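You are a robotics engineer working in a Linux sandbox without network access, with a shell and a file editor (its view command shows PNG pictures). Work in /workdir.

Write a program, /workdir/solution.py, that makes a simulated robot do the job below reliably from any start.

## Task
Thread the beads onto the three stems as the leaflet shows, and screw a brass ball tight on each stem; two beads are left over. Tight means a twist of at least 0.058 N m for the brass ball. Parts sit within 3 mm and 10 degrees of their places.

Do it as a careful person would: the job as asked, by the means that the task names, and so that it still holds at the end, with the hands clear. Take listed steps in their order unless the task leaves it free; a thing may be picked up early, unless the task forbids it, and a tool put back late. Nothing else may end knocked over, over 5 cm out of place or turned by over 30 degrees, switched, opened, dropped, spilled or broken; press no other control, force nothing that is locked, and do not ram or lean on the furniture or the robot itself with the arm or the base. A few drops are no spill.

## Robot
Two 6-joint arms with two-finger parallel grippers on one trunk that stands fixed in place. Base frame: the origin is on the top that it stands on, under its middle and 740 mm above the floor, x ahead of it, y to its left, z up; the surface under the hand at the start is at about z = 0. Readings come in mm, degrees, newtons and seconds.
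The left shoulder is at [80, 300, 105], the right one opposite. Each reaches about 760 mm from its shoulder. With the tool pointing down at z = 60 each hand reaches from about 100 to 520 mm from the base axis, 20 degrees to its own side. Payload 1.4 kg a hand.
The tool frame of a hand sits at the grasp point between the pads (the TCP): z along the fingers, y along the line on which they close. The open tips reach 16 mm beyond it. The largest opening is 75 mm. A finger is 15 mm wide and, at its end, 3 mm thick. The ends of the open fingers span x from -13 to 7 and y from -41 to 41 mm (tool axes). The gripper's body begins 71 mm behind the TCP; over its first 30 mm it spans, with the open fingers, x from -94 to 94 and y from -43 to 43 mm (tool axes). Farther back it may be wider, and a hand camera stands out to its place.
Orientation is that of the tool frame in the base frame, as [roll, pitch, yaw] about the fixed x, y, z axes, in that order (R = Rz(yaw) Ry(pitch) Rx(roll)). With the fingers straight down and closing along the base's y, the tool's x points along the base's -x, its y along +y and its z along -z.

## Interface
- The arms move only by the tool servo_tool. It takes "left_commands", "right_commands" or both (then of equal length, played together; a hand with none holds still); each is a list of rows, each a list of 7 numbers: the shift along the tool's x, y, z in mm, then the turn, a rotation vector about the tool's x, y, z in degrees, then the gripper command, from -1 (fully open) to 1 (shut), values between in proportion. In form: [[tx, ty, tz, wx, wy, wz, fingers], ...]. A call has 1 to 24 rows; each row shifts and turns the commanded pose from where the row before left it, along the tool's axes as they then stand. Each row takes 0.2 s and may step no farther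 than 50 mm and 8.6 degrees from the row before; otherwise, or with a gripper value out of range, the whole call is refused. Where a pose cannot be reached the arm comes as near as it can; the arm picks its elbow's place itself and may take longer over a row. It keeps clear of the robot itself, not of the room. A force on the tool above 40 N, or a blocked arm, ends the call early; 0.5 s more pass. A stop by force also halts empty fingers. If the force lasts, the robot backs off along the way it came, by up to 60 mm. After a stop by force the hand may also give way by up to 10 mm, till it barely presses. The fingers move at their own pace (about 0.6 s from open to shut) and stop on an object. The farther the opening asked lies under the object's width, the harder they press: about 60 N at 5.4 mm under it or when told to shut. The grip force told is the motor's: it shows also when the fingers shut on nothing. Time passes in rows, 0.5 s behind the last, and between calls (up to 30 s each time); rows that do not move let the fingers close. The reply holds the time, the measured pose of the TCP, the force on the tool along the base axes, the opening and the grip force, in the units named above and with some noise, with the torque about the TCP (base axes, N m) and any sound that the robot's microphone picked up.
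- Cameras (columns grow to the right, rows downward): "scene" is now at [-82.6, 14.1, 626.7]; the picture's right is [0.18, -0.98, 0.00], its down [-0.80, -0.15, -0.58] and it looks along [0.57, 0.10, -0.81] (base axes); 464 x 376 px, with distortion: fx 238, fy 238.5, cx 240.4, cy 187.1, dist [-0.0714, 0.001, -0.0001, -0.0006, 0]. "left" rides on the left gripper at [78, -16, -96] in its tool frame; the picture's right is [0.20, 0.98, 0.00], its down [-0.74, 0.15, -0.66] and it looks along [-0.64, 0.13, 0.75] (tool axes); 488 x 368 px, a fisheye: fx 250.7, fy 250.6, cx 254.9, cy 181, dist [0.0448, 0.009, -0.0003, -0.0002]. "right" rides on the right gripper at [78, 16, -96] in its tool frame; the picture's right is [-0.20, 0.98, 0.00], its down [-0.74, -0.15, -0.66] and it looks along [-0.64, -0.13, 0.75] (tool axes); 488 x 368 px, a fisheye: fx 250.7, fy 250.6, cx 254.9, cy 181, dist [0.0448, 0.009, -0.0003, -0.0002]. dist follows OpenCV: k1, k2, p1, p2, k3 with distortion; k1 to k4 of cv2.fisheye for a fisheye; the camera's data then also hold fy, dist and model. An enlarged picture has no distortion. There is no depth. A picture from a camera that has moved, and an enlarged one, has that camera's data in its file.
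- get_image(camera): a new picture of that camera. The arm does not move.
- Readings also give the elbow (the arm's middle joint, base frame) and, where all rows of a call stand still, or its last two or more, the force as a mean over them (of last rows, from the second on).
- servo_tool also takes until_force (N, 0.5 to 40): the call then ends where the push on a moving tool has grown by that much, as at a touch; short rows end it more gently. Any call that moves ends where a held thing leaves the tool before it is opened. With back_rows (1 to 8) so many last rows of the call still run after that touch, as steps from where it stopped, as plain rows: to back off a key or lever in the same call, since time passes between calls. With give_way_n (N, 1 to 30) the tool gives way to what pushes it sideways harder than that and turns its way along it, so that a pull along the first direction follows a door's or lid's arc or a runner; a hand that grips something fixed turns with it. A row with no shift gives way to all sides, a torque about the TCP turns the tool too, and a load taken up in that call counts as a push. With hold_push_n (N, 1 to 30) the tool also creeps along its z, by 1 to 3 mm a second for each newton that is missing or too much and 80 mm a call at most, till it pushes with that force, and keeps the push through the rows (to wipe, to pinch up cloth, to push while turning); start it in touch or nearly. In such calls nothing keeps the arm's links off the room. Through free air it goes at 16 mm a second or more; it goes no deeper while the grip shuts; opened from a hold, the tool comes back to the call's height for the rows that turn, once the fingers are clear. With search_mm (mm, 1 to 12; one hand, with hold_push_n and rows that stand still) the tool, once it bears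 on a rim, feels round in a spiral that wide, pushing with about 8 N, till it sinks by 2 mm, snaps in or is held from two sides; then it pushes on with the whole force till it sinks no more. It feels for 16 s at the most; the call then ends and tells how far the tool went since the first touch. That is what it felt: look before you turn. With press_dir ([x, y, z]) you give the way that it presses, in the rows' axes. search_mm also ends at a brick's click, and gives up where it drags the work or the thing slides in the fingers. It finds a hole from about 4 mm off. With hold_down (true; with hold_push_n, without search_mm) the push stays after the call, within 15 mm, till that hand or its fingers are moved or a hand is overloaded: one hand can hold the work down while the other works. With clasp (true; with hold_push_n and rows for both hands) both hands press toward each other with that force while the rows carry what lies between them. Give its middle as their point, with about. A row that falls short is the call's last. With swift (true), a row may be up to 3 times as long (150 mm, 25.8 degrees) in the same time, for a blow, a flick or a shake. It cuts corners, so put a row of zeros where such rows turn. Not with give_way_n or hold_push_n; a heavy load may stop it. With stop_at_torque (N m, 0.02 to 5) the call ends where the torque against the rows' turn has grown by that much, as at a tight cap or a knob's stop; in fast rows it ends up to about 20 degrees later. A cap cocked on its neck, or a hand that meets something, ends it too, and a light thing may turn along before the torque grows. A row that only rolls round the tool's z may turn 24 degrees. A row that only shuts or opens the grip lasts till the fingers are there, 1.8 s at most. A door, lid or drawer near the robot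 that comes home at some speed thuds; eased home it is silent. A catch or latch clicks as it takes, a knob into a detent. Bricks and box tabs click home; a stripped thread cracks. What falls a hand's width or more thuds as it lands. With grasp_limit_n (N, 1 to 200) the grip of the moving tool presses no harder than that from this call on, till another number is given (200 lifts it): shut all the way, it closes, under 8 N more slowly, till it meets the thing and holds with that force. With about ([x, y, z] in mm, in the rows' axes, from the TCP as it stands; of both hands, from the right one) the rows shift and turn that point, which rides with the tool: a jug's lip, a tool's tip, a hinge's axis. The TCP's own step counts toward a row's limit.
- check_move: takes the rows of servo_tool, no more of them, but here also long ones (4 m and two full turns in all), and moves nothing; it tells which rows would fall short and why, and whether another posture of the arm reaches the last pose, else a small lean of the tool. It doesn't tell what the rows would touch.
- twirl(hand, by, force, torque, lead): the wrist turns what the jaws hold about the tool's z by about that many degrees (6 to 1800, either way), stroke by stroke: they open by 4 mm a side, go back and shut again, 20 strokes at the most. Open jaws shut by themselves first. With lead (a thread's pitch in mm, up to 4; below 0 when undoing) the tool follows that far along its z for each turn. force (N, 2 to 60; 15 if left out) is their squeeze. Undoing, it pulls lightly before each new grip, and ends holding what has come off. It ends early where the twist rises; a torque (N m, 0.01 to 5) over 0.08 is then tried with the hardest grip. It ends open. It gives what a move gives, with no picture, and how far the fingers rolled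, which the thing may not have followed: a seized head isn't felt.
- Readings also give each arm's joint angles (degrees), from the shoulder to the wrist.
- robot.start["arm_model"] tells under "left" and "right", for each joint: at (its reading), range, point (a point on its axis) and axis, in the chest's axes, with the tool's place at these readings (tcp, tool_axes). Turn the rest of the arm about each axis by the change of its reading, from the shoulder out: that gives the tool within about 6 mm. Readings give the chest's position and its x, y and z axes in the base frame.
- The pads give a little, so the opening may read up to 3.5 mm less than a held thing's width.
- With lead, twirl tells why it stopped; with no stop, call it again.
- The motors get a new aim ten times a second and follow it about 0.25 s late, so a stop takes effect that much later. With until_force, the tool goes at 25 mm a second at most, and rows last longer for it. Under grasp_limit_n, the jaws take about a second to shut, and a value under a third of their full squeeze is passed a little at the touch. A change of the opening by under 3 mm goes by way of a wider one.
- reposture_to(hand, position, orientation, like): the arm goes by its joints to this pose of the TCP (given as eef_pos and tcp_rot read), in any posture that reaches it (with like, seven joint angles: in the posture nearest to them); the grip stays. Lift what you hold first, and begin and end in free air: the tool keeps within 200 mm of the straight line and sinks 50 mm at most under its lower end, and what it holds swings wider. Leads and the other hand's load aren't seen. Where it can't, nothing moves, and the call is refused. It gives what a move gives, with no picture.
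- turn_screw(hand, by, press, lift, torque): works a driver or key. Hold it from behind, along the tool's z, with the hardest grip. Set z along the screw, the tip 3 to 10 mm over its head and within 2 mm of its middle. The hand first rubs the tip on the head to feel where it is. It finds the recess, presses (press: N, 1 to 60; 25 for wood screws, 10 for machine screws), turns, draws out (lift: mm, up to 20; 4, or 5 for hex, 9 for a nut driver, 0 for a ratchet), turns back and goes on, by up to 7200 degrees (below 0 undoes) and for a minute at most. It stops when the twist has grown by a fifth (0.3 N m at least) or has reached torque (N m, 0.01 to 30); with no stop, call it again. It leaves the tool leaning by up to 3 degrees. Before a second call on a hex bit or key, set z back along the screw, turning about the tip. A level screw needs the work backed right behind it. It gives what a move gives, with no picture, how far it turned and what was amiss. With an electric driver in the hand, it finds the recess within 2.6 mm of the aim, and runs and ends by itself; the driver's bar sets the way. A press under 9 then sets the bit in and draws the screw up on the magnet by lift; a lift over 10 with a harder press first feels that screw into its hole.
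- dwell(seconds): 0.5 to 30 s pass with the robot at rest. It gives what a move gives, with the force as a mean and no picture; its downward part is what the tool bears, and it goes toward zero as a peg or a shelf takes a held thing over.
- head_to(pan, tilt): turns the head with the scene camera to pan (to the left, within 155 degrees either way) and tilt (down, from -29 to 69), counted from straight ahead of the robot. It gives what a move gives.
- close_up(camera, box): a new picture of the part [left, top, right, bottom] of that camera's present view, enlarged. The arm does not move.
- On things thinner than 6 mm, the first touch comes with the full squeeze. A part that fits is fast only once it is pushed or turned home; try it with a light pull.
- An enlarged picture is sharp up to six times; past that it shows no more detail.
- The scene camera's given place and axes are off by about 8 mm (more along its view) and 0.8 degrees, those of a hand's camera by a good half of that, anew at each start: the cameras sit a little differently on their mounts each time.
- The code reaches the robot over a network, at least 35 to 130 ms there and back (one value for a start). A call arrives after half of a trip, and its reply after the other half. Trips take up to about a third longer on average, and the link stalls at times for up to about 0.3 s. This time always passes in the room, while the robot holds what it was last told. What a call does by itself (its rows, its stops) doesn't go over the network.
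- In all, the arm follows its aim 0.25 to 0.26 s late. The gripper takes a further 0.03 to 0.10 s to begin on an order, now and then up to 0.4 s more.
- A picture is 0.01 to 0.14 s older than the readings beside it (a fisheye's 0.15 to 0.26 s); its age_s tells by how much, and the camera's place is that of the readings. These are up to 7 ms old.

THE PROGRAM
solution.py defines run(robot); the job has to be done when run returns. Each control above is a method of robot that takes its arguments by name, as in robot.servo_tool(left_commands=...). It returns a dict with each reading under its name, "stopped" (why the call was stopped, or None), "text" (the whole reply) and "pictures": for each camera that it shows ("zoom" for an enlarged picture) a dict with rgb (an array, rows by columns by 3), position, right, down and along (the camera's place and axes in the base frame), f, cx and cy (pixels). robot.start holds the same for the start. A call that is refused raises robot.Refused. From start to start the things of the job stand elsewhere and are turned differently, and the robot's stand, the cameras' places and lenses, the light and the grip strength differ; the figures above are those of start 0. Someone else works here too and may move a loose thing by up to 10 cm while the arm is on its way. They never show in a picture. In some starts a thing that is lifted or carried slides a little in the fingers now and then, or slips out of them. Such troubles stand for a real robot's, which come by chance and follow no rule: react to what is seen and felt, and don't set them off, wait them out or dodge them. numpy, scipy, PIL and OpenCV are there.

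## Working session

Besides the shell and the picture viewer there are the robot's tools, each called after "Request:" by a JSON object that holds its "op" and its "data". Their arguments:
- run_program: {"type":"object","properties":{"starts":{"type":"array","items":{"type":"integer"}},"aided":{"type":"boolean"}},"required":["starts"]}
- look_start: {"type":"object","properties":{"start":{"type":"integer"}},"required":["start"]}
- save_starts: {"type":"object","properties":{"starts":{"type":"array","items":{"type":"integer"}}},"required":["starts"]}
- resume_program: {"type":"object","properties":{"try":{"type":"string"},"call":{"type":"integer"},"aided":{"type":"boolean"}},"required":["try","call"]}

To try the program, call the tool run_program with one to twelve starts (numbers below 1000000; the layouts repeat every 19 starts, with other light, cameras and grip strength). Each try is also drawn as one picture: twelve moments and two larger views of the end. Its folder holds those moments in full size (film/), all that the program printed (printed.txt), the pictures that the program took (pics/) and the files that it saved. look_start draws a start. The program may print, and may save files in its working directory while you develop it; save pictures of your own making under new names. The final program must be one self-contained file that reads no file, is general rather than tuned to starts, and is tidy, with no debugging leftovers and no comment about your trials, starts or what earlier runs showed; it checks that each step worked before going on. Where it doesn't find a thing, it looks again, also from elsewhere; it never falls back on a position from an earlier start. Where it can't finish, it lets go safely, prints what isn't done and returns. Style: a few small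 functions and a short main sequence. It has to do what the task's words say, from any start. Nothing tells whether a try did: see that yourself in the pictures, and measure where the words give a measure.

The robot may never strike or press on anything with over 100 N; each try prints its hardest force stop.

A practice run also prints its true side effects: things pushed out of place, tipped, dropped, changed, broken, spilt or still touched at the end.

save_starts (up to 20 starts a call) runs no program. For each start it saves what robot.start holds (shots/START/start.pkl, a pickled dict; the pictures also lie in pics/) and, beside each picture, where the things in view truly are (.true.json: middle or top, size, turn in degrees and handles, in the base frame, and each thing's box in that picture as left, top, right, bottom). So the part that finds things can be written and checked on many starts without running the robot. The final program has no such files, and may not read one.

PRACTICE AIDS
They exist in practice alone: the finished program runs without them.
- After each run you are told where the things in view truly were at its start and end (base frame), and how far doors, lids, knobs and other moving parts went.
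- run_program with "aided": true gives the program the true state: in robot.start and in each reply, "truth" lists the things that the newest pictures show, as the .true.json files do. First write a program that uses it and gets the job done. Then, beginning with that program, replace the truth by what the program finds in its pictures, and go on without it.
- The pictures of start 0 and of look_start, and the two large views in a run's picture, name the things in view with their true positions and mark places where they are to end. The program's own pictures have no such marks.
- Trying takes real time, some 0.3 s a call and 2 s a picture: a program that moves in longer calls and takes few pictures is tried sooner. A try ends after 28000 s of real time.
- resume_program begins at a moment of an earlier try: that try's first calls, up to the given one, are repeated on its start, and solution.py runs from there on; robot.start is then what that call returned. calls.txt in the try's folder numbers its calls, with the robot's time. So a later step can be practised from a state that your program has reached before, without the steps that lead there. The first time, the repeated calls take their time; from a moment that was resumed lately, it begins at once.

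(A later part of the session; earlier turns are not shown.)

```bash
cd /workdir && cat src/f_* src/g_*
```

```text
# ---------------------------------------------------------------- the table as a whole

BASE_HALF, BOARD_HALF, BOARD_MIDDLE = np.array([37.5, 90]), np.array([130, 290]), 35 * X  # in the base's frame
PEGS = np.vstack([grid((-60, -7, 46), (-245, -190, -135, 135, 190, 245), [0]), grid([99], (-135, 135), [0])])
LEAFLET_LEAN = 28
ON_TABLE = (10, 10, 6, 20, 20, 20)  # mm and degrees by which a loose thing may differ from a guess at its pose
FAINT, CLEAR = 2, 20  # scores that a thing must reach in the scene camera's and in a hand camera's picture
PLAN_SCALE, PLAN_HEIGHT, PLAN_CORNER, PLAN_SIZE = 2, 18, np.array([590, 540]), (2160, 1080)


def plan_view(pictures, camera):
    """Enlarged pictures from one camera pose, joined as if that camera looked straight down; also what they miss."""
    cy, cx = PLAN_SCALE * (PLAN_CORNER - camera[:2, 3])
    plan = {"position": camera[:3, 3], "right": -Y, "down": -X, "along": -UP, "cx": cx, "cy": cy,
            "f": PLAN_SCALE * (camera[2, 3] - PLAN_HEIGHT), "rgb": np.zeros((*PLAN_SIZE[::-1], 3), np.uint8)}
    ways = ray(plan, np.moveaxis(np.indices(PLAN_SIZE[::-1])[::-1], 0, -1)) @ (inv(camera) @ camera_pose(plan))[:3, :3].T
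    missed = np.ones(PLAN_SIZE[::-1], np.uint8)
    for picture in pictures:
        pixels = project(picture, 1000 * ways)
        inside = ((pixels > 0) & (pixels < np.array(picture["rgb"].shape[1::-1]) - 1)).all(-1) & (missed > 0)
        plan["rgb"][inside], missed[inside] = sample(picture["rgb"], pixels)[inside], 0
    return plan, missed


def dark_block(plan):
    """The middle of the darkest patch of the base's size in the plan."""
    light = cv2.blur(log_colours(plan).mean(-1), (PLAN_SCALE * 180, PLAN_SCALE * 85))
    return min(grid(range(200, 440, 3), range(-250, 250, 3), [0]), key=lambda at: light[tuple(np.int32(PLAN_SCALE * (PLAN_CORNER - at[:2])))])


def fit_base(picture, camera, guess, threaded, doubt):
    """The base's pose, and the camera's corrected so that the base stands level on the table; None if it isn't there.

    threaded holds the points of the parts on the stems; doubt is 1 if the camera's pose is as given and 0 if it is corrected.
    """
    def base(state):
        return guess @ frame(state[:3], turn(state[3:]))

    def place(state, masks):
        poses = [inv(camera) @ base(state)] * 4
        return (poses, [cover(picture, [apply(poses[0], points) for points in threaded])] * 4) if masks else poses
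    solids, sigmas = [(SLAB, darker)] + [(rod, differs) for rod in RODS], np.array([10, 10, 7 * doubt, 0.8 * doubt, 0.8 * doubt, 8]) + 0.01
    state, _, found = track(picture, solids, place, np.zeros(6), np.diag(sigmas ** 2), (50, 20, 8, 3, 2))
    show(picture, "scene base", found, state)  #DEV
    level = base(state * [1, 1, 0, 0, 0, 1])
    return (level, level @ inv(base(state)) @ camera) if found[0] > 0.6 else None


def leaflet_foot(plan, base):
    """The frame at the middle of the leaflet's lower edge, x pointing behind it."""
    places = on_plane(plan, camera_pose(plan), np.moveaxis(np.indices(PLAN_SIZE[::-1])[::-1], 0, -1), 0)
    local, colours = apply(inv(base), places), log_colours(plan)
    neutral = (colours[..., 2] - colours[..., 0] > -0.25) & (local[..., 0] > 180) & (np.abs(local[..., 1]) < 330) & plan["rgb"].any(-1)
    neutral = cv2.morphologyEx(np.uint8(neutral), cv2.MORPH_OPEN, np.ones((3, 40 * PLAN_SCALE)))
    columns = np.flatnonzero(neutral.any(0))
    if len(columns) < 200 * PLAN_SCALE:
        return base @ frame(200 * X)
    edge = places[len(neutral) - 1 - neutral[::-1, columns].argmax(0), columns]
    dx, dy, x, y = cv2.fitLine(np.float32(edge[:, :2]), cv2.DIST_L1, 0, 0.01, 0.01).ravel()
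    edge = edge[np.abs((edge - [x, y, 0]) @ [dy, -dx, 0]) < 4]
    return frame(edge.mean(0) * [1, 1, 0], turn(np.degrees(np.arctan(-dx / dy)) * UP))


def cropped(picture, mask, middle, half):
    left, top = np.maximum(np.int32(middle) - half, 0)
    part = np.s_[top:top + 2 * half, left:left + 2 * half]
    return {**picture, "rgb": picture["rgb"][part], "cx": picture["cx"] - left, "cy": picture["cy"] - top}, mask[part]


def prism(pose, half=(0, 0), radius=0, top=0):
    return inv(pose), np.array(half), radius, top


OWN_BODY = [prism(frame(), radius=55, top=700)] + [prism(frame([60, y, 0]), *size) for y in (-300, 300) for size in (((0, 0), 22, 150), ((36, 100), 3, 8))]


class Table:
    """What stands where: the base and its stacks, the board, the leaflet and the loose things."""

    def __init__(self):
        self.base = self.board = frame(300 * X)  # only to keep clear of, until they have been seen
        self.leaflet, self.eye = frame(500 * X), None
        self.stacks = [[], [], []]
        self.sightings = []  # for each loose thing, what it may be, likeliest first

    def surface(self, place):
        """The height of what a thing at this place stands on."""
        if (np.abs(apply(inv(self.base), place)[:2]) < BASE_HALF).all():
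            return BASE_TOP
        return BOARD_TOP * (np.abs(apply(inv(self.board), place)[:2] - BOARD_MIDDLE[:2]) < BOARD_HALF).all()

    def surfaces(self, place, radius):
        return [self.surface(point) for point in place + lathe([(radius, 0)], 8)]

    def levels(self, eye, place, margin):
        """The levels on which a thing may rest that is in line with a place as seen from eye."""
        for level in LEVELS:
            around = self.surfaces(in_line(eye, place, level + 12), margin)
            if max(around) >= level:
                yield level
            if min(around) >= level:
                return

    def parts_left(self):
        left = KIT.copy()
        for thing in sum(self.stacks, []):
            left.remove(thing.kind)
        return left

    def guesses(self, colour, eye, places, margin):
        """For each part that may show this colour, the poses in which it may rest in line with one of these places."""
        kinds = [kind for kind in self.parts_left() if may_look(kind, colour)] or [(colour, "round")]
        rests = [(place, level) for place in places for level in self.levels(eye, place, margin)]
        return {kind: np.stack([resting_poses(kind[1], eye, *rest) for rest in rests], 1).reshape(-1, 4, 4) for kind in kinds}

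    def tip(self, stem):
        return apply(self.base, STEM_TIPS[stem])

    def stack_top(self, stem):
        return BASE_TOP + sum(TOP[thing.shape] - BOTTOM[thing.shape] for thing in self.stacks[stem])

    def next_place(self, stem, shape):
        """Where the next part for a stem belongs, in the base's frame."""
        return np.array([*STEM_TIPS[stem, :2], self.stack_top(stem) - BOTTOM[shape]])

    def threaded(self, base=None):
        """The points of each part on the stems, a little enlarged."""
        base = self.base if base is None else base
        return [apply(base @ thing.pose, 1.1 * POINTS[thing.shape]) for stack in self.stacks for thing in stack]

    def clearance(self, points, but=None):
        """How far points lie from the nearest obstacle, up to 25 mm; but is a loose thing or a stem's number to leave out."""
        prisms = [*OWN_BODY, prism(self.board @ frame(BOARD_MIDDLE), BOARD_HALF, 0.5, BOARD_TOP), prism(self.base, BASE_HALF, 3, BASE_TOP),
                  prism(self.leaflet @ frame(rotation=turn(LEAFLET_LEAN * Y)) @ frame(100 * X), (100, 225), 4, 320)]
        prisms += [prism(self.board @ frame(place), radius=4, top=BOARD_TOP + 9) for place in PEGS]
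        prisms += [prism(self.base @ frame(STEM_TIPS[stem] * [1, 1, 0]), radius=15, top=max(STEM_TIPS[stem, 2], self.stack_top(stem)) + 2)
                   for stem in range(3) if stem != but]
        prisms += [prism(frame(s[0].centre), radius=s[0].girth() + 3.5, top=s[0].extent(UP) + 2) for s in self.sightings if but not in s]
        room = np.minimum(points[..., 2], 25)
        x, y, z = np.moveaxis(points, -1, 0).copy()
        for inverse, half, radius, top in prisms:
            near = np.abs(inverse[1, 0] * x + inverse[1, 1] * y + inverse[1, 3]) < half[1] + radius + 25
            near &= inverse[2, 0] * x + inverse[2, 1] * y + inverse[2, 2] * z + inverse[2, 3] < top + 25
            local = apply(inverse, points[near])
            beside = np.abs(local[:, :2]) - half
            beside = norm(np.maximum(beside, 0), axis=1) + np.minimum(beside.max(1), 0) - radius
            room[near] = np.minimum(room[near], np.maximum(beside, local[:, 2] - top))
        return room

    def note_things(self, plan, hidden):
        """Replace what is known of the loose things by what a plan shows, wherever it shows the table."""
        camera = camera_pose(plan)
        leaflet = apply(self.leaflet, grid((0, 300), (-240, 240), [0]))
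        plate = apply(self.base, grid([-38], (-30, 30), (16, 32)))
        hidden = hidden | cover(plan, [apply(inv(camera), points) for points in (leaflet, plate, *self.threaded())])
        unclear = cv2.dilate(hidden, np.ones((12 * PLAN_SCALE,) * 2))
        self.sightings = [s for s in self.sightings if sample(unclear, project(plan, apply(inv(camera), [[s[0].centre]]))).any()]
        for colour, mask in colour_masks(plan, PLAN_SCALE).items():
            for middle in patches(mask & (hidden == 0), PLAN_SCALE):
                guesses = self.guesses(colour, camera[:3, 3], [on_plane(plan, camera, middle, PLAN_HEIGHT)], 3)
                picture, mask = cropped(plan, hidden, middle, 35 * PLAN_SCALE)
                self.add(recognise(picture, camera, mask, guesses, ON_TABLE, faith=4, enough=-np.inf))

    def loose(self, kind):
        """The loose things of a kind, by the likeliest match of all sightings to the parts that are left."""
        left = self.parts_left()
        options = [[next((t for t in s if t.kind == k), None) for s in self.sightings] for k in left]
        scores = np.array([[thing.score if thing else 0 for thing in row] for row in options])
        return [options[i][j] for i, j in zip(*linear_sum_assignment(-scores)) if left[i] == kind and scores[i, j] > FAINT]

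    def forget(self, thing):
        self.sightings = [s for s in self.sightings if thing not in s]

    def add(self, things):
        """Note a sighting; of two at one place the clearer one stays."""
        for thing in things:
            thing.settle(self.surfaces(thing.centre, 18))
        rivals = [s for s in self.sightings if norm((s[0].centre - things[0].centre)[:2]) < 13]
        if things[0].score > max([FAINT] + [s[0].score for s in rivals]):
            self.sightings = [s for s in self.sightings if s not in rivals] + [things]


# ---------------------------------------------------------------- planning

PAD_MIDDLE = np.array([0, 0, 9.0])  # in the tool's frame
PAD_POINTS = grid(np.arange(-7.5, 9, 1.5), [0], np.arange(9, 18, 1.3))
PAD_MARGINS = (PAD_POINTS @ [[-1, 0, 0.73], [0, 0, 0], [0, -1, -0.73]] + [7, 16, 14.7]).min(1)  # to the pad's nearest edge
LEANS, YAWS = np.arange(-40, 41, 5), np.arange(-180, 180, 10)
SQUEEZE, GAP = 15, 8  # N of grip; mm between a stem's tip and the part that waits above it
STROKE = 120  # degrees by which the hand turns a ball between two grips
SIGHT = unit(np.array([-0.29, 0, 1]))  # the middle of what a hand's camera sees beside the fingers, in the tool's frame
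SLACK = 2.5  # mm of the hand's room that may be given up where there is no other way
Way = namedtuple("Way", "cost lack tool held width arm")


def hand_points(width):
    """Points on the hand in the tool's frame, and the room that each should keep."""
    fingers = [(x, side * (width / 2 + y), z) for z in (16, 11, 5, -2, -10, -20, -32, -45, -58) for side in (-1, 1)
               for x in np.linspace(7, z - 20.2, int((27 - z) / 14) + 2) for y in (0, np.interp(z, (-70, -10, 16), (30, 8.5, 3.5)))]
    body = [grid(np.linspace(-94, 20, 7), np.linspace(-43, 43, 5), (-71, -101)), grid((-20, 20), (-64, 64), (-71, -85))]
    camera, wrist = grid((40, 60, 78, 94), (-32, -16, 0, 16, 32), (-74, -110)), lathe([(32, z) for z in range(-110, -240, -25)], 8) - 44 * X
    points = np.vstack([fingers, *body, camera, wrist])
    return points, np.interp(points[:, 2], (-70, -30, 16), (11, 6, 1.2))


def room_for(table, tools, width, but=None):
    """By how many mm the hand clears the obstacles at these tool poses, beyond its room; a lack counts less where that is wide."""
    points, room = hand_points(width)
    spare = table.clearance(apply(tools, points), but) - room
    return np.maximum(spare, spare * np.sqrt(room.min() / room)).min(-1)


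def reach_cost(arm, *poses):
    """A cost that grows as any of these tool poses brings a joint near its limit."""
    q, margin = arm.joints_for(poses[0])
    for pose in poses[1:]:
        margin = np.minimum(margin, arm.joints_for(pose, q)[1])
    return np.where(margin > 3, 12 / np.maximum(margin, 3) + (arm.reach(poses[0]) / 350) ** 3, np.inf)


def way_cost(arm, tools):
    """A cost that grows with the way from where the tool is now."""
    shift, twist = apart(arm.tool(), tools)
    return shift / 400 + twist / 200


def approach(tools):
    """Tool poses from which the hand looks at a thing and comes down on it."""
    return frame(tools[..., :3, 3] - 15 * tools[..., :3, 2] + 35 * UP, tools[..., :3, :3])


def poised(arm, tools):
    """Whether the hand is about where it comes down from to these tool poses."""
    return within(arm.tool(), approach(tools), 28, 25)


def grasp_turns(thing):
    """Tool orientations whose fingers close across a thing's hole or on a bead's two ends."""
    axes = thing.pose[:3, :3]
    lead = axes[:, 0] if abs(axes[2, 2]) > 0.99 else axes[:, 2]
    turns = leaning(*grid(YAWS + np.degrees(np.arctan2(lead[1], lead[0])), LEANS).T)
    along = np.abs(turns[:, :, 1] @ axes)
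    firm = (along[:, 2] < (0.55 if thing.shape in ("round", "ball") else 0.15)) | (along[:, 2] > 0.99) & (thing.shape != "ball")
    return turns[firm & ((along.max(1) > 0.99) | (thing.shape != "cube"))]


def grasp_for(table, thing, rotation):
    """The best place of the pads and opening of the fingers for taking a thing in this orientation, and what room it lacks."""
    usable = PAD_MARGINS > (-1.6 if thing.shape == "cube" else 2.3)
    tools, span = frame(thing.centre - PAD_POINTS[usable] @ rotation.T, rotation), thing.span(rotation[:, 1])
    costs, options = 0.15 * (7 - PAD_MARGINS[usable]) ** 2, []
    for width, penalty in ((span + 14, 0), (span + 6, 4)):
        room = np.minimum(room_for(table, tools, width, thing), room_for(table, tools, span, thing))
        best = np.argmin(costs - 1e3 * np.minimum(room, 0))
        lack = -min(room[best], room_for(table, approach(tools[best]), width, thing), 0)
        options.append(Way(costs[best] + penalty + 4 * lack, lack, tools[best], thing.seen_from(tools[best]), width, None))
        if not lack:
            return options[-1]
    return min(options, key=lambda way: way.cost)


def upright(held):
    """The tool's pose about the thing that it holds, when that stands on end."""
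    grip = held.pose @ frame(rotation=turn(180 * X * (held.shape != "ball" and held.pose[2, 2] > 0)))
    yaw = yaw_of(inv(grip))
    return frame(rotation=turn(((yaw + 45) % 90 - 45 - yaw if held.shape == "cube" else -yaw) * UP)) @ inv(grip)


def lean_of(tool):
    return np.degrees(np.arctan2(-tool[2, 0], -tool[2, 2]))


def yaw_of(tool):
    return np.degrees(np.arctan2(-tool[0, 1], tool[1, 1]))


def over_stem(arm, table, held, stem):
    """Tool poses, one for each yaw, that stand a held part on a stem's tip, and a cost for each."""
    shape = held.shape
    tools = frame(table.tip(stem) - BOTTOM[shape] * UP, table.base[:3, :3] @ turn(YAWS[:, None] * UP)) @ upright(held)
    lowest = shifted(tools, -THREADED[shape] * UP)
    room = room_for(table, lowest, WIDTHS[shape] + 12, stem)
    fits = (room > 1) & (2 < lean_of(tools[0]) < 42) & (abs(held.pose[1, 2]) < 0.7)
    costs = reach_cost(arm, lowest, shifted(tools, 40 * UP)) + np.where(fits, 3 / (1 + np.abs(room)), np.inf)
    endwise = np.abs(tools[:, :3, 1] @ table.base[:3, 0])  # the camera sees the base best from its long side
    return tools, costs + 3 * endwise ** 4 + 3 * (shape == "cube") * (YAWS % 90 != 0)


def around_ball(table, stem, yaws):
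    """Tool poses that have the ball on a stem between the pads."""
    turns = leaning(yaws, 25)
    return frame(table.tip(stem) + 10 * UP - turns @ PAD_MIDDLE, turns)


def best_stroke(arms, table, stem):
    """The arm that turns the ball on a stem best, and the yaw at which its strokes end."""
    tools = around_ball(table, stem, YAWS)
    room = room_for(table, tools, WIDTHS["ball"] + 12, stem)
    costs = np.array([reach_cost(arm, tools) + np.where(room > 2, 3 / (1 + np.abs(room)), np.inf) + way_cost(arm, tools).min() for arm in arms])
    costs = np.lib.stride_tricks.sliding_window_view(costs, STROKE // 10 + 1, axis=1).max(-1)
    side, first = np.unravel_index(costs.argmin(), costs.shape)
    return arms[side], YAWS[first]


def viewpoints(arms, table, place, distance, slant):
    """Arms and tool poses from which a hand's camera sees a place at about this distance and slant, each from a new side."""
    turns, options = leaning(*grid(YAWS[::2], LEANS[::2]).T), []
    sights = place - np.arange(30, 130, 10)[:, None] * (turns @ SIGHT)[:, None]
    turns = turns[table.clearance(sights + 25 * UP).min(1) > 3]
    for arm, farther in itertools.product(arms, (0, 70)):
        tools = frame(place - turns @ (arm.mount()[:3, 3] + (distance + farther) * SIGHT), turns)
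        costs = reach_cost(arm, tools) + way_cost(arm, tools) + np.abs(angle(turns @ SIGHT, -UP) - slant) / 10 + farther / 70
        free = (room_for(table, tools, 75) > 12) & (costs < np.inf)
        options += zip(costs[free], itertools.repeat(arm), tools[free])
    while options:
        _, arm, tool = min(options, key=lambda option: option[0])
        options = [option for option in options if angle(option[2][:3, :3] @ SIGHT, tool[:3, :3] @ SIGHT) > 25]
        yield arm, tool


def free_spot(arm, table):
    """A level place with nothing around it where the arm can lean its hand either way."""
    spots = np.array([(x, y, table.surface([x, y, 0])) for x in range(130, 440, 15) for y in range(-390, 391, 15)], float)
    rings = spots[:, None] + lathe([(radius, 3) for radius in (0, 8, 16, 24, 32)], 16)
    free = (table.clearance(rings) > 2.4).all(1) & (table.clearance(rings - 6 * UP) < 0).all(1)
    crowding = -table.clearance(spots[:, None] + lathe([(60, 25), (90, 40), (120, 40)], 16)).mean(1)
    costs = np.abs(norm((spots - arm.points[0])[:, :2], axis=1) - 265) + 0.1 * norm(spots - table.base[:3, 3], axis=1) + 20 * crowding
    return spots[np.argmin(costs + 1e4 * ~free)]


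def on_spot(arm, table, held, spot, manner):
    """Tool poses that set a held part down "on end", "lying" or "anyhow", and a cost for each; lying, its foot should point at the arm."""
    shape, width = held.shape, held.span(Y) + 10
    if manner == "on end":
        tipping = np.degrees(np.arctan(FACES.get(shape, 7) / -BOTTOM[shape]))
        poses = frame(rotation=turn(np.outer([0, -0.35, 0.35, -0.55, 0.55, -0.72, 0.72], tipping * Y))) @ upright(held)
    else:
        poses = frame(rotation=leaning(0, LEANS)) @ frame(-held.centre)
    points, room = hand_points(width)
    heights = 1 - apply(poses @ held.pose, POINTS[shape])[..., 2].min(1)
    falls = np.maximum((room - apply(poses, points)[..., 2]).max(1) + 0.1 - heights, 0)
    tools = frame(spot + (heights + falls)[:, None] * UP, turn(YAWS[:, None] * UP)[:, None]) @ poses
    cosines = (tools @ held.pose)[..., :3, 2] @ np.c_[UP, unit((spot - arm.points[0]) * [1, 1, 0])]
    tilts, aside = np.moveaxis(np.degrees(np.arccos(np.clip(cosines if shape == "ball" else np.abs(cosines), -1, 1))), -1, 0)
    costs = falls + np.where(tilts < 45, tilts / 6, 5 + np.abs(tilts - 85) / 5 + aside ** 2 / 200)
    costs += np.maximum(angle(poses[:, :3, 2], -UP) - 30, 0) / 3 + reach_cost(arm, tools, approach(tools))
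    fits = (room_for(table, tools, width) > 0) & (falls < (20 if manner == "anyhow" else 1.5)) & ((tilts > 78) | (manner != "lying"))
    return tools.reshape(-1, 4, 4), np.where(fits, costs, np.inf).ravel()


def ways(arms, thing, grasp, placings, leans):
    """The ways to take a thing for which placings(arm, held) offers a pose, roughly the best first.

    grasp(k) is the way, if any, for the thing's k-th grasp turn; leans bounds the hand's lean once the thing stands on end.
    """
    turns = grasp_turns(thing)
    tools = frame(thing.centre - turns @ PAD_MIDDLE, turns)
    lean, askew = np.array([lean_of(upright(thing.seen_from(tool))) for tool in tools]), np.abs(turns[:, :, 1] @ thing.pose[:3, 2])
    costs = np.where((lean >= leans[0]) & (lean <= leans[1]), np.minimum(((lean - 20) / 10) ** 2, 4 + np.abs(lean) / 30) + 6 * askew, np.inf)
    options = [(cost, arm, k) for arm in arms for k, cost in
               enumerate(costs + reach_cost(arm, tools, approach(tools)) + way_cost(arm, tools) + 4 * ~poised(arm, tools)) if cost < np.inf]
    known, found = {}, []
    for cost, arm, k in sorted(options, key=lambda option: option[0]):
        key = arm, *np.round(thing.pose[:3, 2] @ turns[k] * 15)
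        way = known.get(key, 0) < np.inf and grasp(k)
        if way and key not in known:
            known[key] = placings(arm, way.held)[1].min()
        if way and known[key] < np.inf:
            found.append(way._replace(cost=way.cost + cost + known[key], arm=arm))
        if len(found) == 25:
            yield from sorted(found, key=lambda way: way.cost)
            found = []
    yield from sorted(found, key=lambda way: way.cost)


def plans(teams, table, thing, stem):
    """Ways to take a thing, by one team of arms after the other, and with the pose's doubt in mm that each must allow for.

    Those that lead to its stem come first, then those that only lay it better; tight ones come last of all.
    """
    turns, spot = grasp_turns(thing), functools.cache(lambda arm: free_spot(arm, table))
    grasps = functools.cache(lambda k: grasp_for(table, thing, turns[k]))
    aims = [(lambda arm, held: over_stem(arm, table, held, stem), (7, 36)),
            (lambda arm, held: on_spot(arm, table, held, spot(arm), "on end"), (-90, 90)),
            (lambda arm, held: on_spot(arm, table, held, spot(arm), "lying"), (-180, 180))]
    offered = set()
    for (slack, doubt), arms, aim in itertools.product(((0, 7), (SLACK, 2)), teams, aims):
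        for way in ways(arms, thing, lambda k: grasps(k).lack <= slack and grasps(k), *aim):
            if (way.arm, way.held, doubt) not in offered:
                offered.add((way.arm, way.held, doubt))
                yield way, doubt


def route(arm, table, goal):
    """Joint waypoints to goal, over the lowest raised poses that keep the hand and what it holds clear, also of the shoulder."""
    points = np.vstack([hand_points(arm.width)[0], PAD_MIDDLE + lathe(arc(16, 16, n=5), 8)])

    def raised(q, height):
        tool = arm.tool(q)
        tool = shifted(tool, max(height - tool[2, 3], 0) * UP + max(190 - arm.reach(tool), 0) * arm.outward(tool))
        return np.clip(arm.joints_for(tool, q)[0], *(arm.limits + [3, -3]).T)

    def room(a, b):
        return table.clearance(apply(arm.tool(np.linspace(a, b, 40)), points)).min()
    options = []
    for height in (0, 80, 120, 160, 190, 220, 260, 300):
        first, second = raised(arm.q, height), raised(goal, height)
        options.append((min(room(first, second), 14) + min(room(arm.q, first), 0) + min(room(second, goal), 0), [first, second, goal]))
        if options[-1][0] >= 14:
            break
    return max(options, key=lambda option: round(option[0]))[1]
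```

```bash
cd /workdir && cat src/h_* src/i_*
```

```text
# ---------------------------------------------------------------- moves

SHOULDER = np.eye(6)[1]


class Setback(Exception):
    """A step that didn't work."""


def move(arm, waypoints, pace=40, rest=6):
    stopped = arm.follow(waypoints, pace, rest)
    if not stopped and not within(arm.forward(arm.q), arm.forward(waypoints[-1]), 12 if rest else 35, 12):
        stopped = "the arm fell short of its aim"
        arm.aim_here()
    if stopped:
        raise Setback(stopped)


def travel(arm, table, tool):
    """Go to a tool pose, around the obstacles."""
    goal, margin = arm.joints_for(tool)
    if margin < 0:
        raise Setback("a pose is out of reach")
    arm.aim_here()
    way = route(arm, table, goal)
    for before, q, after in zip([arm.q, *way], way, way[1:]):
        if min(norm(q - before), norm(after - q)) > 1:
            move(arm, [q], rest=0)
    move(arm, [goal])


def straight(arm, tool, pace=12):
    """Go to a tool pose along a straight line."""
    start = arm.tool()
    shares = np.linspace(0, 1, int(norm((tool - start)[:3, 3]) / pace) + 2)[1:, None]
    poses = frame(start[:3, 3] + shares * (tool - start)[:3, 3], turn(shares * rotvec(tool[:3, :3] @ start[:3, :3].T)) @ start[:3, :3])
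    q, margins = arm.joints_for(poses, arm.q)
    if margins.min() < -20:
        raise Setback("a pose is out of reach")
    move(arm, np.clip(q, *arm.limits.T), pace + 1)


def nudge(arm, point, goal, tolerance):
    """Bring a point of the tool to goal, mostly by the wrist, which moves most finely; returns whether it got there."""
    ease = np.array([0.02, 0.01, 0.03, 1, 1, 0])
    for _ in range(5):
        miss = (goal - apply(arm.tool(), point)) / tolerance
        print("   nudge", miss * tolerance)  #DEV
        if norm(miss) < 1:
            return True
        slopes = jacobian(lambda q: apply(arm.tool(q), point) / tolerance, arm.q)
        stopped = arm.creep(ease * (slopes.T @ np.linalg.solve(slopes * ease @ slopes.T + 0.02 * np.eye(3), miss)))
        if stopped:
            raise Setback(stopped)
    return norm((goal - apply(arm.tool(), point)) / tolerance) < 2


def lower(arm, point, height):
    """Lower a point of the tool by the shoulder alone, which keeps it in line, until it is there or something bears it."""
    def step():
        return (height - apply(arm.tool(), point)[2]) / arm.slopes(arm.q)[2, 1] * SHOULDER
    stopped = arm.follow([arm.q + step()], pace=4, rest=3)
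    for _ in range(2):
        print("   lowered", apply(arm.tool(), point)[2] - height, (arm.aim - arm.q - arm.lead(arm.q, 1))[1])  #DEV
        if not stopped and step()[1] > 0.2 and (arm.aim - arm.q - arm.lead(arm.q, 1))[1] < 0.8:
            stopped = arm.creep(step())
    if stopped:
        raise Setback(stopped)


def swivel(arm, table, stem, yaw, **options):
    """Swing the hand about the ball on a stem to this yaw; returns whether the twist rose on the way."""
    yaws = np.linspace(yaw_of(arm.tool()), yaw, int(abs(yaw - yaw_of(arm.tool())) / 6.8) + 2)[1:]
    stopped = arm.follow(arm.joints_for(around_ball(table, stem, yaws), arm.q)[0], **options)
    if stopped and "torque" not in stopped:
        raise Setback(stopped)
    return bool(stopped)


def park(arm, table):
    """Stand aside, out of the other arm's way and of the scene camera's view."""
    side = np.sign(arm.points[0, 1])
    tool = frame([195, 534 * side, 220], leaning(60 * side, 20))
    if norm((arm.tool() - tool)[:3, 3]) > 30:
        travel(arm, table, tool)


def make_way(arms, arm, table):
    park(arms[arm is arms[0]], table)


def can_reach(arms, arm, table, tools, margin=7):
    """Whether the arm, once the other has made way, can go through these tool poses and margin mm nearer to itself."""
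    if any(arm.shuns(tool) for tool in tools):
        return False
    make_way(arms, arm, table)
    tools = np.array(tools)
    first, *others = arm.joints_for(np.vstack([tools, shifted(tools, -margin * (arm.outward(tools) + 0.4 * UP))[::-1]]))[0]
    return arm.can_follow([*route(arm, table, first), *others])


@contextlib.contextmanager
def trying(arm, tool):
    """If what follows ends in a setback, the arm shuns this tool pose from then on."""
    try:
        yield
    except Setback:
        arm.shunned.append(tool)
        raise


def shut_on(arm, shape, width, squeeze=SQUEEZE):
    """Close the fingers gently and check that a thing of this width is between them."""
    before = arm.width
    arm.set_width(0, grasp_limit_n=squeeze)
    print("   shut", shape, arm.width, arm.reply[arm.side + "_grip_force"])  #DEV
    if not -4.3 < arm.width - width < 2.2:
        arm.set_width(before)
        raise Setback(f"the fingers didn't close on the {shape}")


# ---------------------------------------------------------------- looks

ARM_ERROR = 11  # mm by which a hand may err far from the base, where the scene camera's places are truer
Look = namedtuple("Look", "arm things error")  # what a thing may be, and how far off the arm sees it


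def survey(arms, table):
    """Find the base, the leaflet and the loose things with the scene camera."""
    robot = arms[0].robot
    for arm in arms:
        park(arm, table)
    lens = robot.get_image(camera="scene")["pictures"]["scene"]
    eye = camera_pose(lens) if table.eye is None else table.eye

    def zoom(middle, half):
        return close_up(robot, "scene", lens, apply(inv(eye), middle + grid((-1, 1), (-1, 1), (-1, 1)) * half))
    tiles = [zoom(middle, (125, 185, 0)) for middle in grid((190, 400), (330, 0, -330), [10])]
    middle = dark_block(plan_view(tiles, eye)[0])
    found = fit_base(zoom(middle + 60 * UP, (65, 125, 65)), eye, frame(middle, table.base[:3, :3]), table.threaded(frame()), table.eye is None)
    if not found:
        raise Setback("the base is not to be seen")
    plan, missed = plan_view(tiles, found[1])
    if table.eye is None:
        table.board, table.leaflet = found[0], leaflet_foot(plan, found[0])
    table.base, table.eye = found
    table.note_things(plan, missed | cover(plan, [apply(inv(camera_pose(plan)), limb) for arm in arms for limb in arm.limbs()]))
    print("survey", table.base[:3, 3], rotvec(table.base[:3, :3]), len(table.sightings), [(s[0].kind, s[0].centre.round(), round(s[0].score), round(angle(s[0].pose[:3, 2], UP))) for s in table.sightings])  #DEV
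    import os; os.makedirs("fits", exist_ok=True); SHOWN.append("plan"); cv2.imwrite(f"fits/{len(SHOWN):03d}_plan.jpg", plan["rgb"][..., ::-1])  #DEV


def visit(arms, table, place, distance, slant, count=1):
    """Bring a hand's camera to so many viewpoints of a place, one after the other; yields the arm."""
    reachable = ((arm, tool) for arm, tool in viewpoints(arms, table, place, distance, slant) if can_reach(arms, arm, table, [tool]))
    for arm, tool in itertools.islice(reachable, count):
        with trying(arm, tool):
            travel(arm, table, tool)
        yield arm


def look_around(arms, table):
    """Look for the loose things anew, by the scene camera and then all over the table by the hands'; yields after each look."""
    yield survey(arms, table)
    for place in sorted(grid((160, 320, 480), range(-340, 341, 170), [10]), key=lambda place: norm(place - table.base[:3, 3])):
        for arm in visit(arms, table, place, 330, 20):
            yield table.note_things(*plan_view([hand_picture(arm, place + grid((-80, 80), (-85, 85), [0]), 12)], arm.camera()))


def calibrate(arm, table):
    """Learn how the arm's readings err, from its own fingertips and from the base seen from several sides."""
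    side = np.sign(arm.points[0, 1])
    travel(arm, table, frame([300, 300 * side, 220], leaning(0, 40)))
    mounts = views = 0
    for width in (70, 50, 60, 40):
        if mounts < 2:
            arm.set_width(width)
            mounts += calibrate_mount(arm)
    for yaw, distance, height, lean in ((50, 120, 200, 25), (75, 170, 130, 35), (20, 100, 210, 20), (45, 20, 200, 25), (35, 140, 190, 30), (60, 90, 200, 25)):
        tool = frame(table.base[:3, 3] + turn(-side * yaw * UP) @ [-distance, 0, height], leaning(-side * yaw, lean))
        if views < 4 and arm.joints_for(tool)[1] > 3:
            travel(arm, table, tool)
            views += calibrate_on_base(arm, table.base, (20, 8, 3, 2) if views else (70, 25, 8, 3, 2), table.threaded())
    print("calibrated", arm.side, mounts, views, arm.errors)  #DEV
    if not mounts or views < 3:
        raise Setback(f"the {arm.side} hand's camera doesn't make out its fingers and the base")


def sight_base(arm, table):
    """Check that the base is where it was, and correct the arm's errors by it."""
    hiding = table.threaded() + ([apply(arm.tool() @ arm.held.pose, 1.15 * POINTS[arm.held.shape])] if arm.held else [])
    if not any(calibrate_on_base(arm, table.base, reaches, hiding) for reaches in ((16, 8, 3, 2), (6, 3, 2), (30, 12, 6, 3, 2))):
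        raise Setback("the base is not where it was")


def arm_error(table, before, thing):
    """By how much a hand errs that sees a thing where it does, if the scene camera has placed it at before."""
    rests = [(in_line(table.eye[:3, 3], before, level + thing.extent(-UP)), level) for level in LEVELS]
    error = min([thing.centre - rest for rest, level in rests if level in table.surfaces(rest, 3)], key=norm, default=0 * UP)
    share = np.clip(norm(before - table.base[:3, 3]) / 100 - 1, 0, 1)  # near the base, the hand sees truly
    return error * [share, share, 1] * (norm(error[:2]) < ARM_ERROR)  # beyond that, the thing has moved


def look_at(arm, table, thing):
    """Renew a thing's sighting from close by; the look holds no things if nothing is there."""
    picture, camera = hand_picture(arm, [thing.centre], 35), arm.camera()
    scale, hidden = picture["f"] / apply(inv(camera), thing.centre)[2], finger_mask(arm, picture)
    seen = [(on_plane(picture, camera, middle, thing.centre[2]), colour) for colour, mask in colour_masks(picture, scale).items()
            for middle in patches(mask & (hidden == 0), scale)]

    def aside(place):
        return norm(np.cross(place - thing.centre, unit(thing.centre - camera[:3, 3])))
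    place, colour = min([s for s in seen if aside(s[0]) < 25], default=(thing.centre, thing.kind[0]),
                        key=lambda s: aside(s[0]) + 25 * (not may_look(thing.kind, s[1])))
    places = [place] + [thing.centre] * bool(aside(place) > 4)
    things = recognise(picture, camera, hidden, table.guesses(colour, camera[:3, 3], places, 18), ON_TABLE, faith=4, enough=62)
    sketch(picture, camera, things[0], "look", len(seen), things[0].centre - thing.centre, round(angle(things[0].pose[:3, 2], UP)), [(" ".join(t.kind), round(t.score)) for t in things])  #DEV
    CHECK(arm, things[0], "look", thing)  #DEV
    table.forget(thing)
    if things[0].score < CLEAR:
        return Look(arm, [], 0 * UP)
    place, error = things[0].centre, arm_error(table, thing.centre, things[0])
    for each in things:
        each.pose = shifted(each.pose, -error)
    table.add(things)
    return Look(arm, things, np.clip(place - things[0].centre, -ARM_ERROR, ARM_ERROR))


def look_in_hand(arm):
    """Measure anew how the held part lies between the pads, if it is clearly seen; returns whether it is."""
    held = arm.held
    picture, camera = hand_picture(arm, [apply(arm.tool(), held.centre)], 24), arm.mount()
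    near = int(camera[1, 3] > 0)
    hidden = cv2.dilate(cover(picture, [apply(inv(camera), solids(arm.width)[near]) for solids in (fingertips, finger_roots)]), np.ones((7, 7)))
    rotation, play = held.pose[:3, :3], {"round": 15, "ball": 15, "disc": 6, "cube": 1}.get(held.shape, 3)
    if held.shape == "cube":
        rotation = rotation @ swing(np.round(rotation[1] * 0.75), rotation[1])
    turns = turn(np.outer(sorted(range(-176, 180, 4), key=abs), Y)) @ rotation
    others = RESTING["round"][np.abs(RESTING["round"][:, 1, 2]) < play / 15]
    centres = (held.centre + np.outer((0, -3.5, 3.5), unit(held.centre - camera[:3, 3]))) * [1, 0, 1] + 0.2 * Y
    guesses = np.vstack([frame(centres, turns[:, None]).reshape(-1, 4, 4), frame(centres[0], others[:0 if held.shape == "cube" else None])])
    thing = recognise(picture, camera, hidden, {held.kind: guesses}, (4, 0.3, 4, play, 15, play), faith=12, enough=55)[0]
    CHECK(arm, thing, "hand", held)  #DEV
    sketch(picture, camera, thing, "in hand", round(thing.score), thing.centre, "moved", thing.centre - held.centre, round(angle(thing.pose[:3, 2], held.pose[:3, 2]), 1))  #DEV
    if thing.score > CLEAR:
        arm.held = thing
    return thing.score > CLEAR


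def on_stem(arm, table, kind, place):
    """The part that the hand's camera sees near a place on a stem, or None; both are in the base's frame."""
    picture, camera = hand_picture(arm, [apply(table.base, place)], 24), inv(table.base) @ arm.camera()
    guesses = frame(place, RESTING[kind[1]][:15 if kind[1] == "cube" else 1])
    thing = recognise(picture, camera, finger_mask(arm, picture), {kind: guesses}, (1.5, 1.5, 3, 6, 6, 20), faith=4, enough=-np.inf)[0]
    sketch(picture, camera, thing, "on stem", round(thing.score), thing.centre - place)  #DEV
    return thing if thing.score > 1.8 * CLEAR else None
def sketch(picture, camera, thing, tag, *values):  #DEV
    pose = inv(camera) @ thing.pose; none = np.zeros(picture["rgb"].shape[:2], np.uint8)  #DEV
    pixels = np.vstack([outline(picture, points, pose, none, 6)[1] for points in features(thing.shape, pose)])  #DEV
    DEBUG[:] = [pixels, np.ones(len(pixels))]; show(picture, tag, *values)  #DEV
def CHECK(*a): pass  #DEV
```

```bash
cd /workdir && cat src/j_*; cat devlog.py; cat keep.sh
```

```text
# ---------------------------------------------------------------- the job

ATTEMPTS = 6
TIGHT = 0.08  # N m of twist at which a stroke ends


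def choose(arms, table, things, stem, look):
    """One of these things and the best way to take it, or None for the way; a hand that has just seen one of them comes first."""
    for thing in sorted(things, key=lambda thing: thing not in look.things):
        teams = [[look.arm], [arms[look.arm is arms[0]]]] if thing in look.things else [arms]
        for way, doubt in plans(teams, table, thing, stem):
            known = thing in look.things and way.arm is look.arm
            tool = shifted(way.tool, look.error * known)
            if can_reach(arms, way.arm, table, [approach(tool), tool], 2 if known and poised(way.arm, tool) else doubt):
                return thing, way._replace(tool=tool)
    return things[0], None


def go_to_part(arms, table, kind, stem):
    """Bring a hand above a loose part of this kind; returns the part and the way to take it."""
    look, looks = Look(None, [], 0 * UP), look_around(arms, table)
    for _ in range(8):
        if not table.loose(kind) and not any(table.loose(kind) for _ in looks):
            raise Setback(f"no {' '.join(kind)} is to be seen")
        thing, way = choose(arms, table, table.loose(kind), stem, look)
        if way: print("  plan", thing.centre, round(angle(thing.pose[:3, 2], UP)), way.arm.side, round(way.cost, 1), np.round([yaw_of(way.tool), lean_of(way.tool)]), way.held.centre, way.width, look.error, "lack", round(way.lack, 1))  #DEV
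        if way and thing in look.things and way.arm is look.arm and poised(way.arm, way.tool):
            return thing, way
        if way:
            way.arm.set_width(way.held.span(Y) + 14)
            with trying(way.arm, way.tool):
                travel(way.arm, table, approach(way.tool))
        looker = way.arm if way else thing not in look.things and next(visit(arms, table, thing.centre, 180, 30), None)
        if not looker:
            raise Setback(f"there is no way to take the {' '.join(kind)}")
        look = look_at(looker, table, thing)
    raise Setback(f"the {' '.join(kind)} doesn't come into clear view")


def come_down(arm, tool, point, tolerance):
    """Go down to a tool pose near the table, the last millimetres slowly."""
    straight(arm, shifted(tool, 5 * UP))
    nudge(arm, point, apply(tool, point) + 5 * UP, np.array([tolerance, tolerance, 4]))
    nudge(arm, point, apply(tool, point), np.array([tolerance, tolerance, 1]))


def grasp(table, thing, way):
    """Take a thing and lift it clear."""
    arm = way.arm
    if abs(arm.width - way.width) > 2:
        arm.set_width(way.width)
    if not within(arm.tool(), approach(way.tool), 6, 5):
        straight(arm, approach(way.tool), 20)
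    come_down(arm, way.tool, way.held.centre, 1.6)
    held = way.held.seen_from(inv(way.tool) @ arm.tool())
    if norm(held.centre - way.held.centre) > 5:
        raise Setback(f"the hand doesn't get down to the {' '.join(thing.kind)}")
    shut_on(arm, held.shape, held.span(Y))
    arm.held = held
    table.forget(thing)
    straight(arm, approach(way.tool))


def let_go(arm, spare):
    arm.set_width(arm.held.span(Y) + spare)
    arm.held = None


def set_down(arms, arm, table):
    """Put the held part on a free spot, on end if that can be done."""
    held, spot = arm.held, free_spot(arm, table)
    for manner in ("on end", "lying", "anyhow"):
        tools, costs = on_spot(arm, table, held, spot, manner)
        for tool in tools[np.argsort(costs)[:np.isfinite(costs).sum()]]:
            if can_reach(arms, arm, table, [approach(tool), tool]):
                print("  set down", spot, round(angle((tool @ held.pose)[:3, 2], UP)), np.round([yaw_of(tool), lean_of(tool)]))  #DEV
                with trying(arm, tool):
                    travel(arm, table, approach(tool))
                    come_down(arm, tool, held.centre, 5)
                let_go(arm, 10)
                pose = frame(apply(tool, held.centre)) if manner == "on end" else tool @ held.pose
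                table.add([Thing(held.kind, pose, CLEAR)])
                return straight(arm, approach(tool))
    raise Setback(f"there is no way to set the {' '.join(held.kind)} down")


def fetch(arms, table, kind, stem):
    """Take a part so that it can go onto a stem, by way of the table if it lies badly; returns the arm that holds it."""
    for _ in range(4):
        thing, way = go_to_part(arms, table, kind, stem)
        with trying(way.arm, way.tool):
            grasp(table, thing, way)
        if look_in_hand(way.arm) and over_stem(way.arm, table, way.arm.held, stem)[1].min() < np.inf:
            return way.arm
        set_down(arms, way.arm, table)
    raise Setback(f"the {' '.join(kind)} won't stand on end")


def mouth(arm):
    """The lower end of the held part's hole, in the tool's frame."""
    return apply(arm.held.pose, BOTTOM[arm.held.shape] * np.sign((arm.tool() @ arm.held.pose)[2, 2]) * UP)


def line_up(arm, table, stem, offset):
    """Bring the held part's hole just above a stem's tip, so that the shoulder's arc leads onto it; returns whether it did."""
    tip = table.tip(stem)
    tools, costs = over_stem(arm, table, arm.held, stem)
    if costs.min() == np.inf:
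        raise Setback(f"the {' '.join(arm.held.kind)} lies askew in the fingers")
    tool = tools[np.argmin(costs + way_cost(arm, tools) / 2)]
    print("  hover", np.round([yaw_of(tool), lean_of(tool)]))  #DEV
    travel(arm, table, shifted(tool, (max(STEM_TIPS[:, 2]) + 20 - tip[2]) * UP))
    sight_base(arm, table)
    straight(arm, shifted(tool, GAP * UP))
    sight_base(arm, table)
    seen = look_in_hand(arm)
    point = mouth(arm) + offset * unit(arm.held.centre - arm.mount()[:3, 3])
    at, arc_way = apply(arm.tool(), point), jacobian(lambda q: apply(arm.tool(q), point), arm.q)[:, 1]
    goal = tip - 1.5 * UP + arc_way * (at[2] - tip[2] + 1.5) / arc_way[2]
    print("   tilt", round(angle((arm.tool() @ arm.held.pose)[:3, 2], UP), 1), "gap", round(at[2] - tip[2], 1))  #DEV
    level = abs((arm.tool() @ arm.held.pose)[2, 2]) > 0.995
    return seen and level and at[2] > tip[2] + 2 and norm(goal - at) < 9 and nudge(arm, point, goal, np.array([0.6, 0.6, 20]))


def thread(arm, table, stem):
    """Lower the held part over a stem; where it meets the tip, try farther from the camera and nearer to it."""
    tip, depth, offsets = table.tip(stem), THREADED[arm.held.shape], [0.6, 2.6, -1.4]
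    for _ in range(5):
        if offsets and line_up(arm, table, stem, offsets[0]):
            lower(arm, mouth(arm), tip[2] - depth)
            seen = look_in_hand(arm)
            miss = apply(arm.tool(), mouth(arm)) - tip
            print("   threaded", miss, round(angle((arm.tool() @ arm.held.pose)[:3, 2], UP), 1))  #DEV
            if seen and norm(miss[:2]) < 4 and miss[2] < -0.6 * depth and abs((arm.tool() @ arm.held.pose)[2, 2]) > 0.96:
                return
            straight(arm, shifted(arm.tool(), (2 * GAP - miss[2]) * UP), 6)
            offsets.pop(0)
    raise Setback(f"the {' '.join(arm.held.kind)} doesn't go onto its stem")


def note_on_stem(lookers, table, kind, stem):
    """Add a part to a stem's stack if one of these arms sees it there; returns whether one did."""
    place = table.next_place(stem, kind[1])
    for arm in lookers:
        thing = on_stem(arm, table, kind, place + 3.5 * UP * (kind == BALL))
        if thing:
            table.stacks[stem].append(Thing(kind, frame(place, thing.pose[:3, :3])))
            return True
    return False


def put_on_stem(arms, table, again, kind, stem):
    """Take a part, put it on its stem and see that it is there."""
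    def others():
        return visit(arms, table, apply(table.base, table.next_place(stem, kind[1])), 180, 45, 2)
    if again and note_on_stem(others(), table, kind, stem):
        return
    arm = fetch(arms, table, kind, stem)
    thread(arm, table, stem)
    let_go(arm, 12)
    straight(arm, shifted(arm.tool(), 35 * UP))
    if not note_on_stem(itertools.chain([arm], others()), table, kind, stem):
        raise Setback(f"the {' '.join(kind)} is not on its stem")


def turn_until_tight(arm, table, stem, end):
    """Turn the ball between the fingers clockwise, stroke by stroke, until two strokes in a row end early on the twist."""
    firm = 0
    for stroke in range(36):
        swivel(arm, table, stem, end + STROKE)
        print("   stroke", stroke, apply(arm.tool(), PAD_MIDDLE) - table.tip(stem), arm.aim - arm.q)  #DEV
        shut_on(arm, "ball", WIDTHS["ball"], SQUEEZE + 2 * max(stroke - 22, 0))
        try:
            rose = swivel(arm, table, stem, end, stop_at_torque=TIGHT)
        finally:
            print("   turned", round(end + STROKE - yaw_of(arm.tool())), apply(arm.tool(), PAD_MIDDLE) - table.tip(stem), arm.reply[arm.side + "_ft_torque"])  #DEV
            arm.set_width(WIDTHS["ball"] + 11)
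        firm = firm + 1 if rose and yaw_of(arm.tool()) > end + STROKE - 45 else 0
        if firm == 2:
            return
    raise Setback("the brass ball doesn't get tight")


def tighten(arms, table, again, kind, stem):
    """Screw the ball on a stem tight and see that it bears on the beads."""
    arm, end = best_stroke(arms, table, stem)
    tools = around_ball(table, stem, end + np.arange(0, STROKE + 1, 10))
    tool = tools[np.argmin(np.abs(tools[:, :3, 1] @ table.base[:3, 0]))]
    print("  strokes", arm.side, end, round(yaw_of(tool)))  #DEV
    make_way(arms, arm, table)
    arm.set_width(WIDTHS["ball"] + 11)
    travel(arm, table, shifted(tool, 50 * UP))
    sight_base(arm, table)
    straight(arm, shifted(tool, 22 * UP))
    sight_base(arm, table)
    straight(arm, tool)
    turn_until_tight(arm, table, stem, end)
    swivel(arm, table, stem, yaw_of(tool))
    straight(arm, shifted(tool, 30 * UP))
    sight_base(arm, table)
    place = table.stacks[stem][-1].centre
    ball = on_stem(arm, table, kind, place)
    if not ball or ball.centre[2] > place[2] + 2.5:
        raise Setback("the brass ball doesn't bear on the beads")


def get_ready(arms, table, again):
    """Find everything and learn the arms' errors."""
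    if table.eye is None:
        arms[0].robot.head_to(pan=(0, 10, -10)[again % 3], tilt=58)
    survey(arms, table)
    for arm in arms:
        calibrate(arm, table)
        park(arm, table)


def clear_hands(arms, table):
    """Lift the hands, see how things stand, and put down what is still held."""
    for arm in arms:
        if arm.held and arm.width < arm.held.span(Y) - 6:
            let_go(arm, 14)
        if arm.tool()[2, 3] < 180:
            with contextlib.suppress(Setback):
                straight(arm, shifted(arm.tool(), 30 * UP))
    if table.eye is not None:
        survey(arms, table)
    for arm in arms:
        if arm.held:
            set_down(arms, arm, table)


def persist(arms, table, step, *what):
    """Carry out a step, anew after each setback; returns whether it was done."""
    for again in range(ATTEMPTS):
        try:
            STEP(arms, table, step, what, again)  #DEV
            if again:
                clear_hands(arms, table)
            step(arms, table, again, *what)
            return True
        except (Setback, arms[0].robot.Refused) as why:
            print("Setback:", why)
    return False


def stand_clear(arms, table, again):
    """Put down what is still held and park both hands."""
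    if any(arm.held or arm.tool()[2, 3] < 150 for arm in arms):
        clear_hands(arms, table)
    for arm in arms:
        park(arm, table)


def run(robot):
    arms, table = [Arm(robot, side) for side in ("left", "right")], Table()
    steps = [(put_on_stem, kind, stem) for stem in range(3) for kind in STACKS[stem]]
    steps += [(step, BALL, stem) for stem in (2, 0, 1) for step in (put_on_stem, tighten)]  # the lowest first, for room
    steps = CUT(steps)  #DEV
    if persist(arms, table, get_ready):
        while steps and persist(arms, table, *steps[0]):
            steps.pop(0)
    persist(arms, table, stand_clear)
    for step, kind, stem in steps:
        print("Not done: the", *kind, "is not", "tight on" if step is tighten else "on", "the", ("left", "middle", "right")[stem], "stem")
def STEP(*a): pass  #DEV
def CUT(steps): return steps  #DEV
# ---- practice-only recording wrapper ----
import builtins as _b, pickle as _pk, time as _t, traceback as _tb
_out=None
def print(*a,**k):
    global _out
    if _out is None: _out=open('log.txt','w')
    _b.print(*a,**k,file=_out);_out.flush()
    if a and str(a[0]).startswith(('Setback','Not done')): _b.print(W['n']-2,' '.join(map(str,a[1:]))[:75])
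class _Rec:
    def __init__(s,r):
        s._r=r;s.start=r.start;s.Refused=r.Refused;s.n=0;s.f=open('calls.pkl','wb');s._put('start',{},r.start)
    def _put(s,name,k,r):
        d={a:b for a,b in r.items() if a!='pictures'}
        d['pictures']={c:{a:b for a,b in p.items() if a!='rgb'} for c,p in r.get('pictures',{}).items()}
        _pk.dump((s.n,name,k,d),s.f);s.f.flush()
    def __getattr__(s,name):
        f=getattr(s._r,name)
        def g(**k):
            r=f(**k);s.n+=1;s.truth=r.get('truth',[]);s._put(name,k,r)
            for l in r.get('text','').splitlines():
                if 'sound' in l.lower() or 'heard' in l.lower() or 'microphone' in l.lower(): print('   SOUND',l)
            return r
        return g
_run=run
def run(robot):
    global REC
    t=_t.time();REC=_Rec(robot)
    try: _run(REC)
    except Exception: print(_tb.format_exc());_b.print(_tb.format_exc()[-600:])
    _b.print('real s',round(_t.time()-t),_t.strftime('%H:%M:%S'))
for r in runs/*/; do r=${r%/}; if [ -d $r/pics ] && [ ! -d $r/kept ]; then cp -al $r/pics $r/kept; fi; done
```

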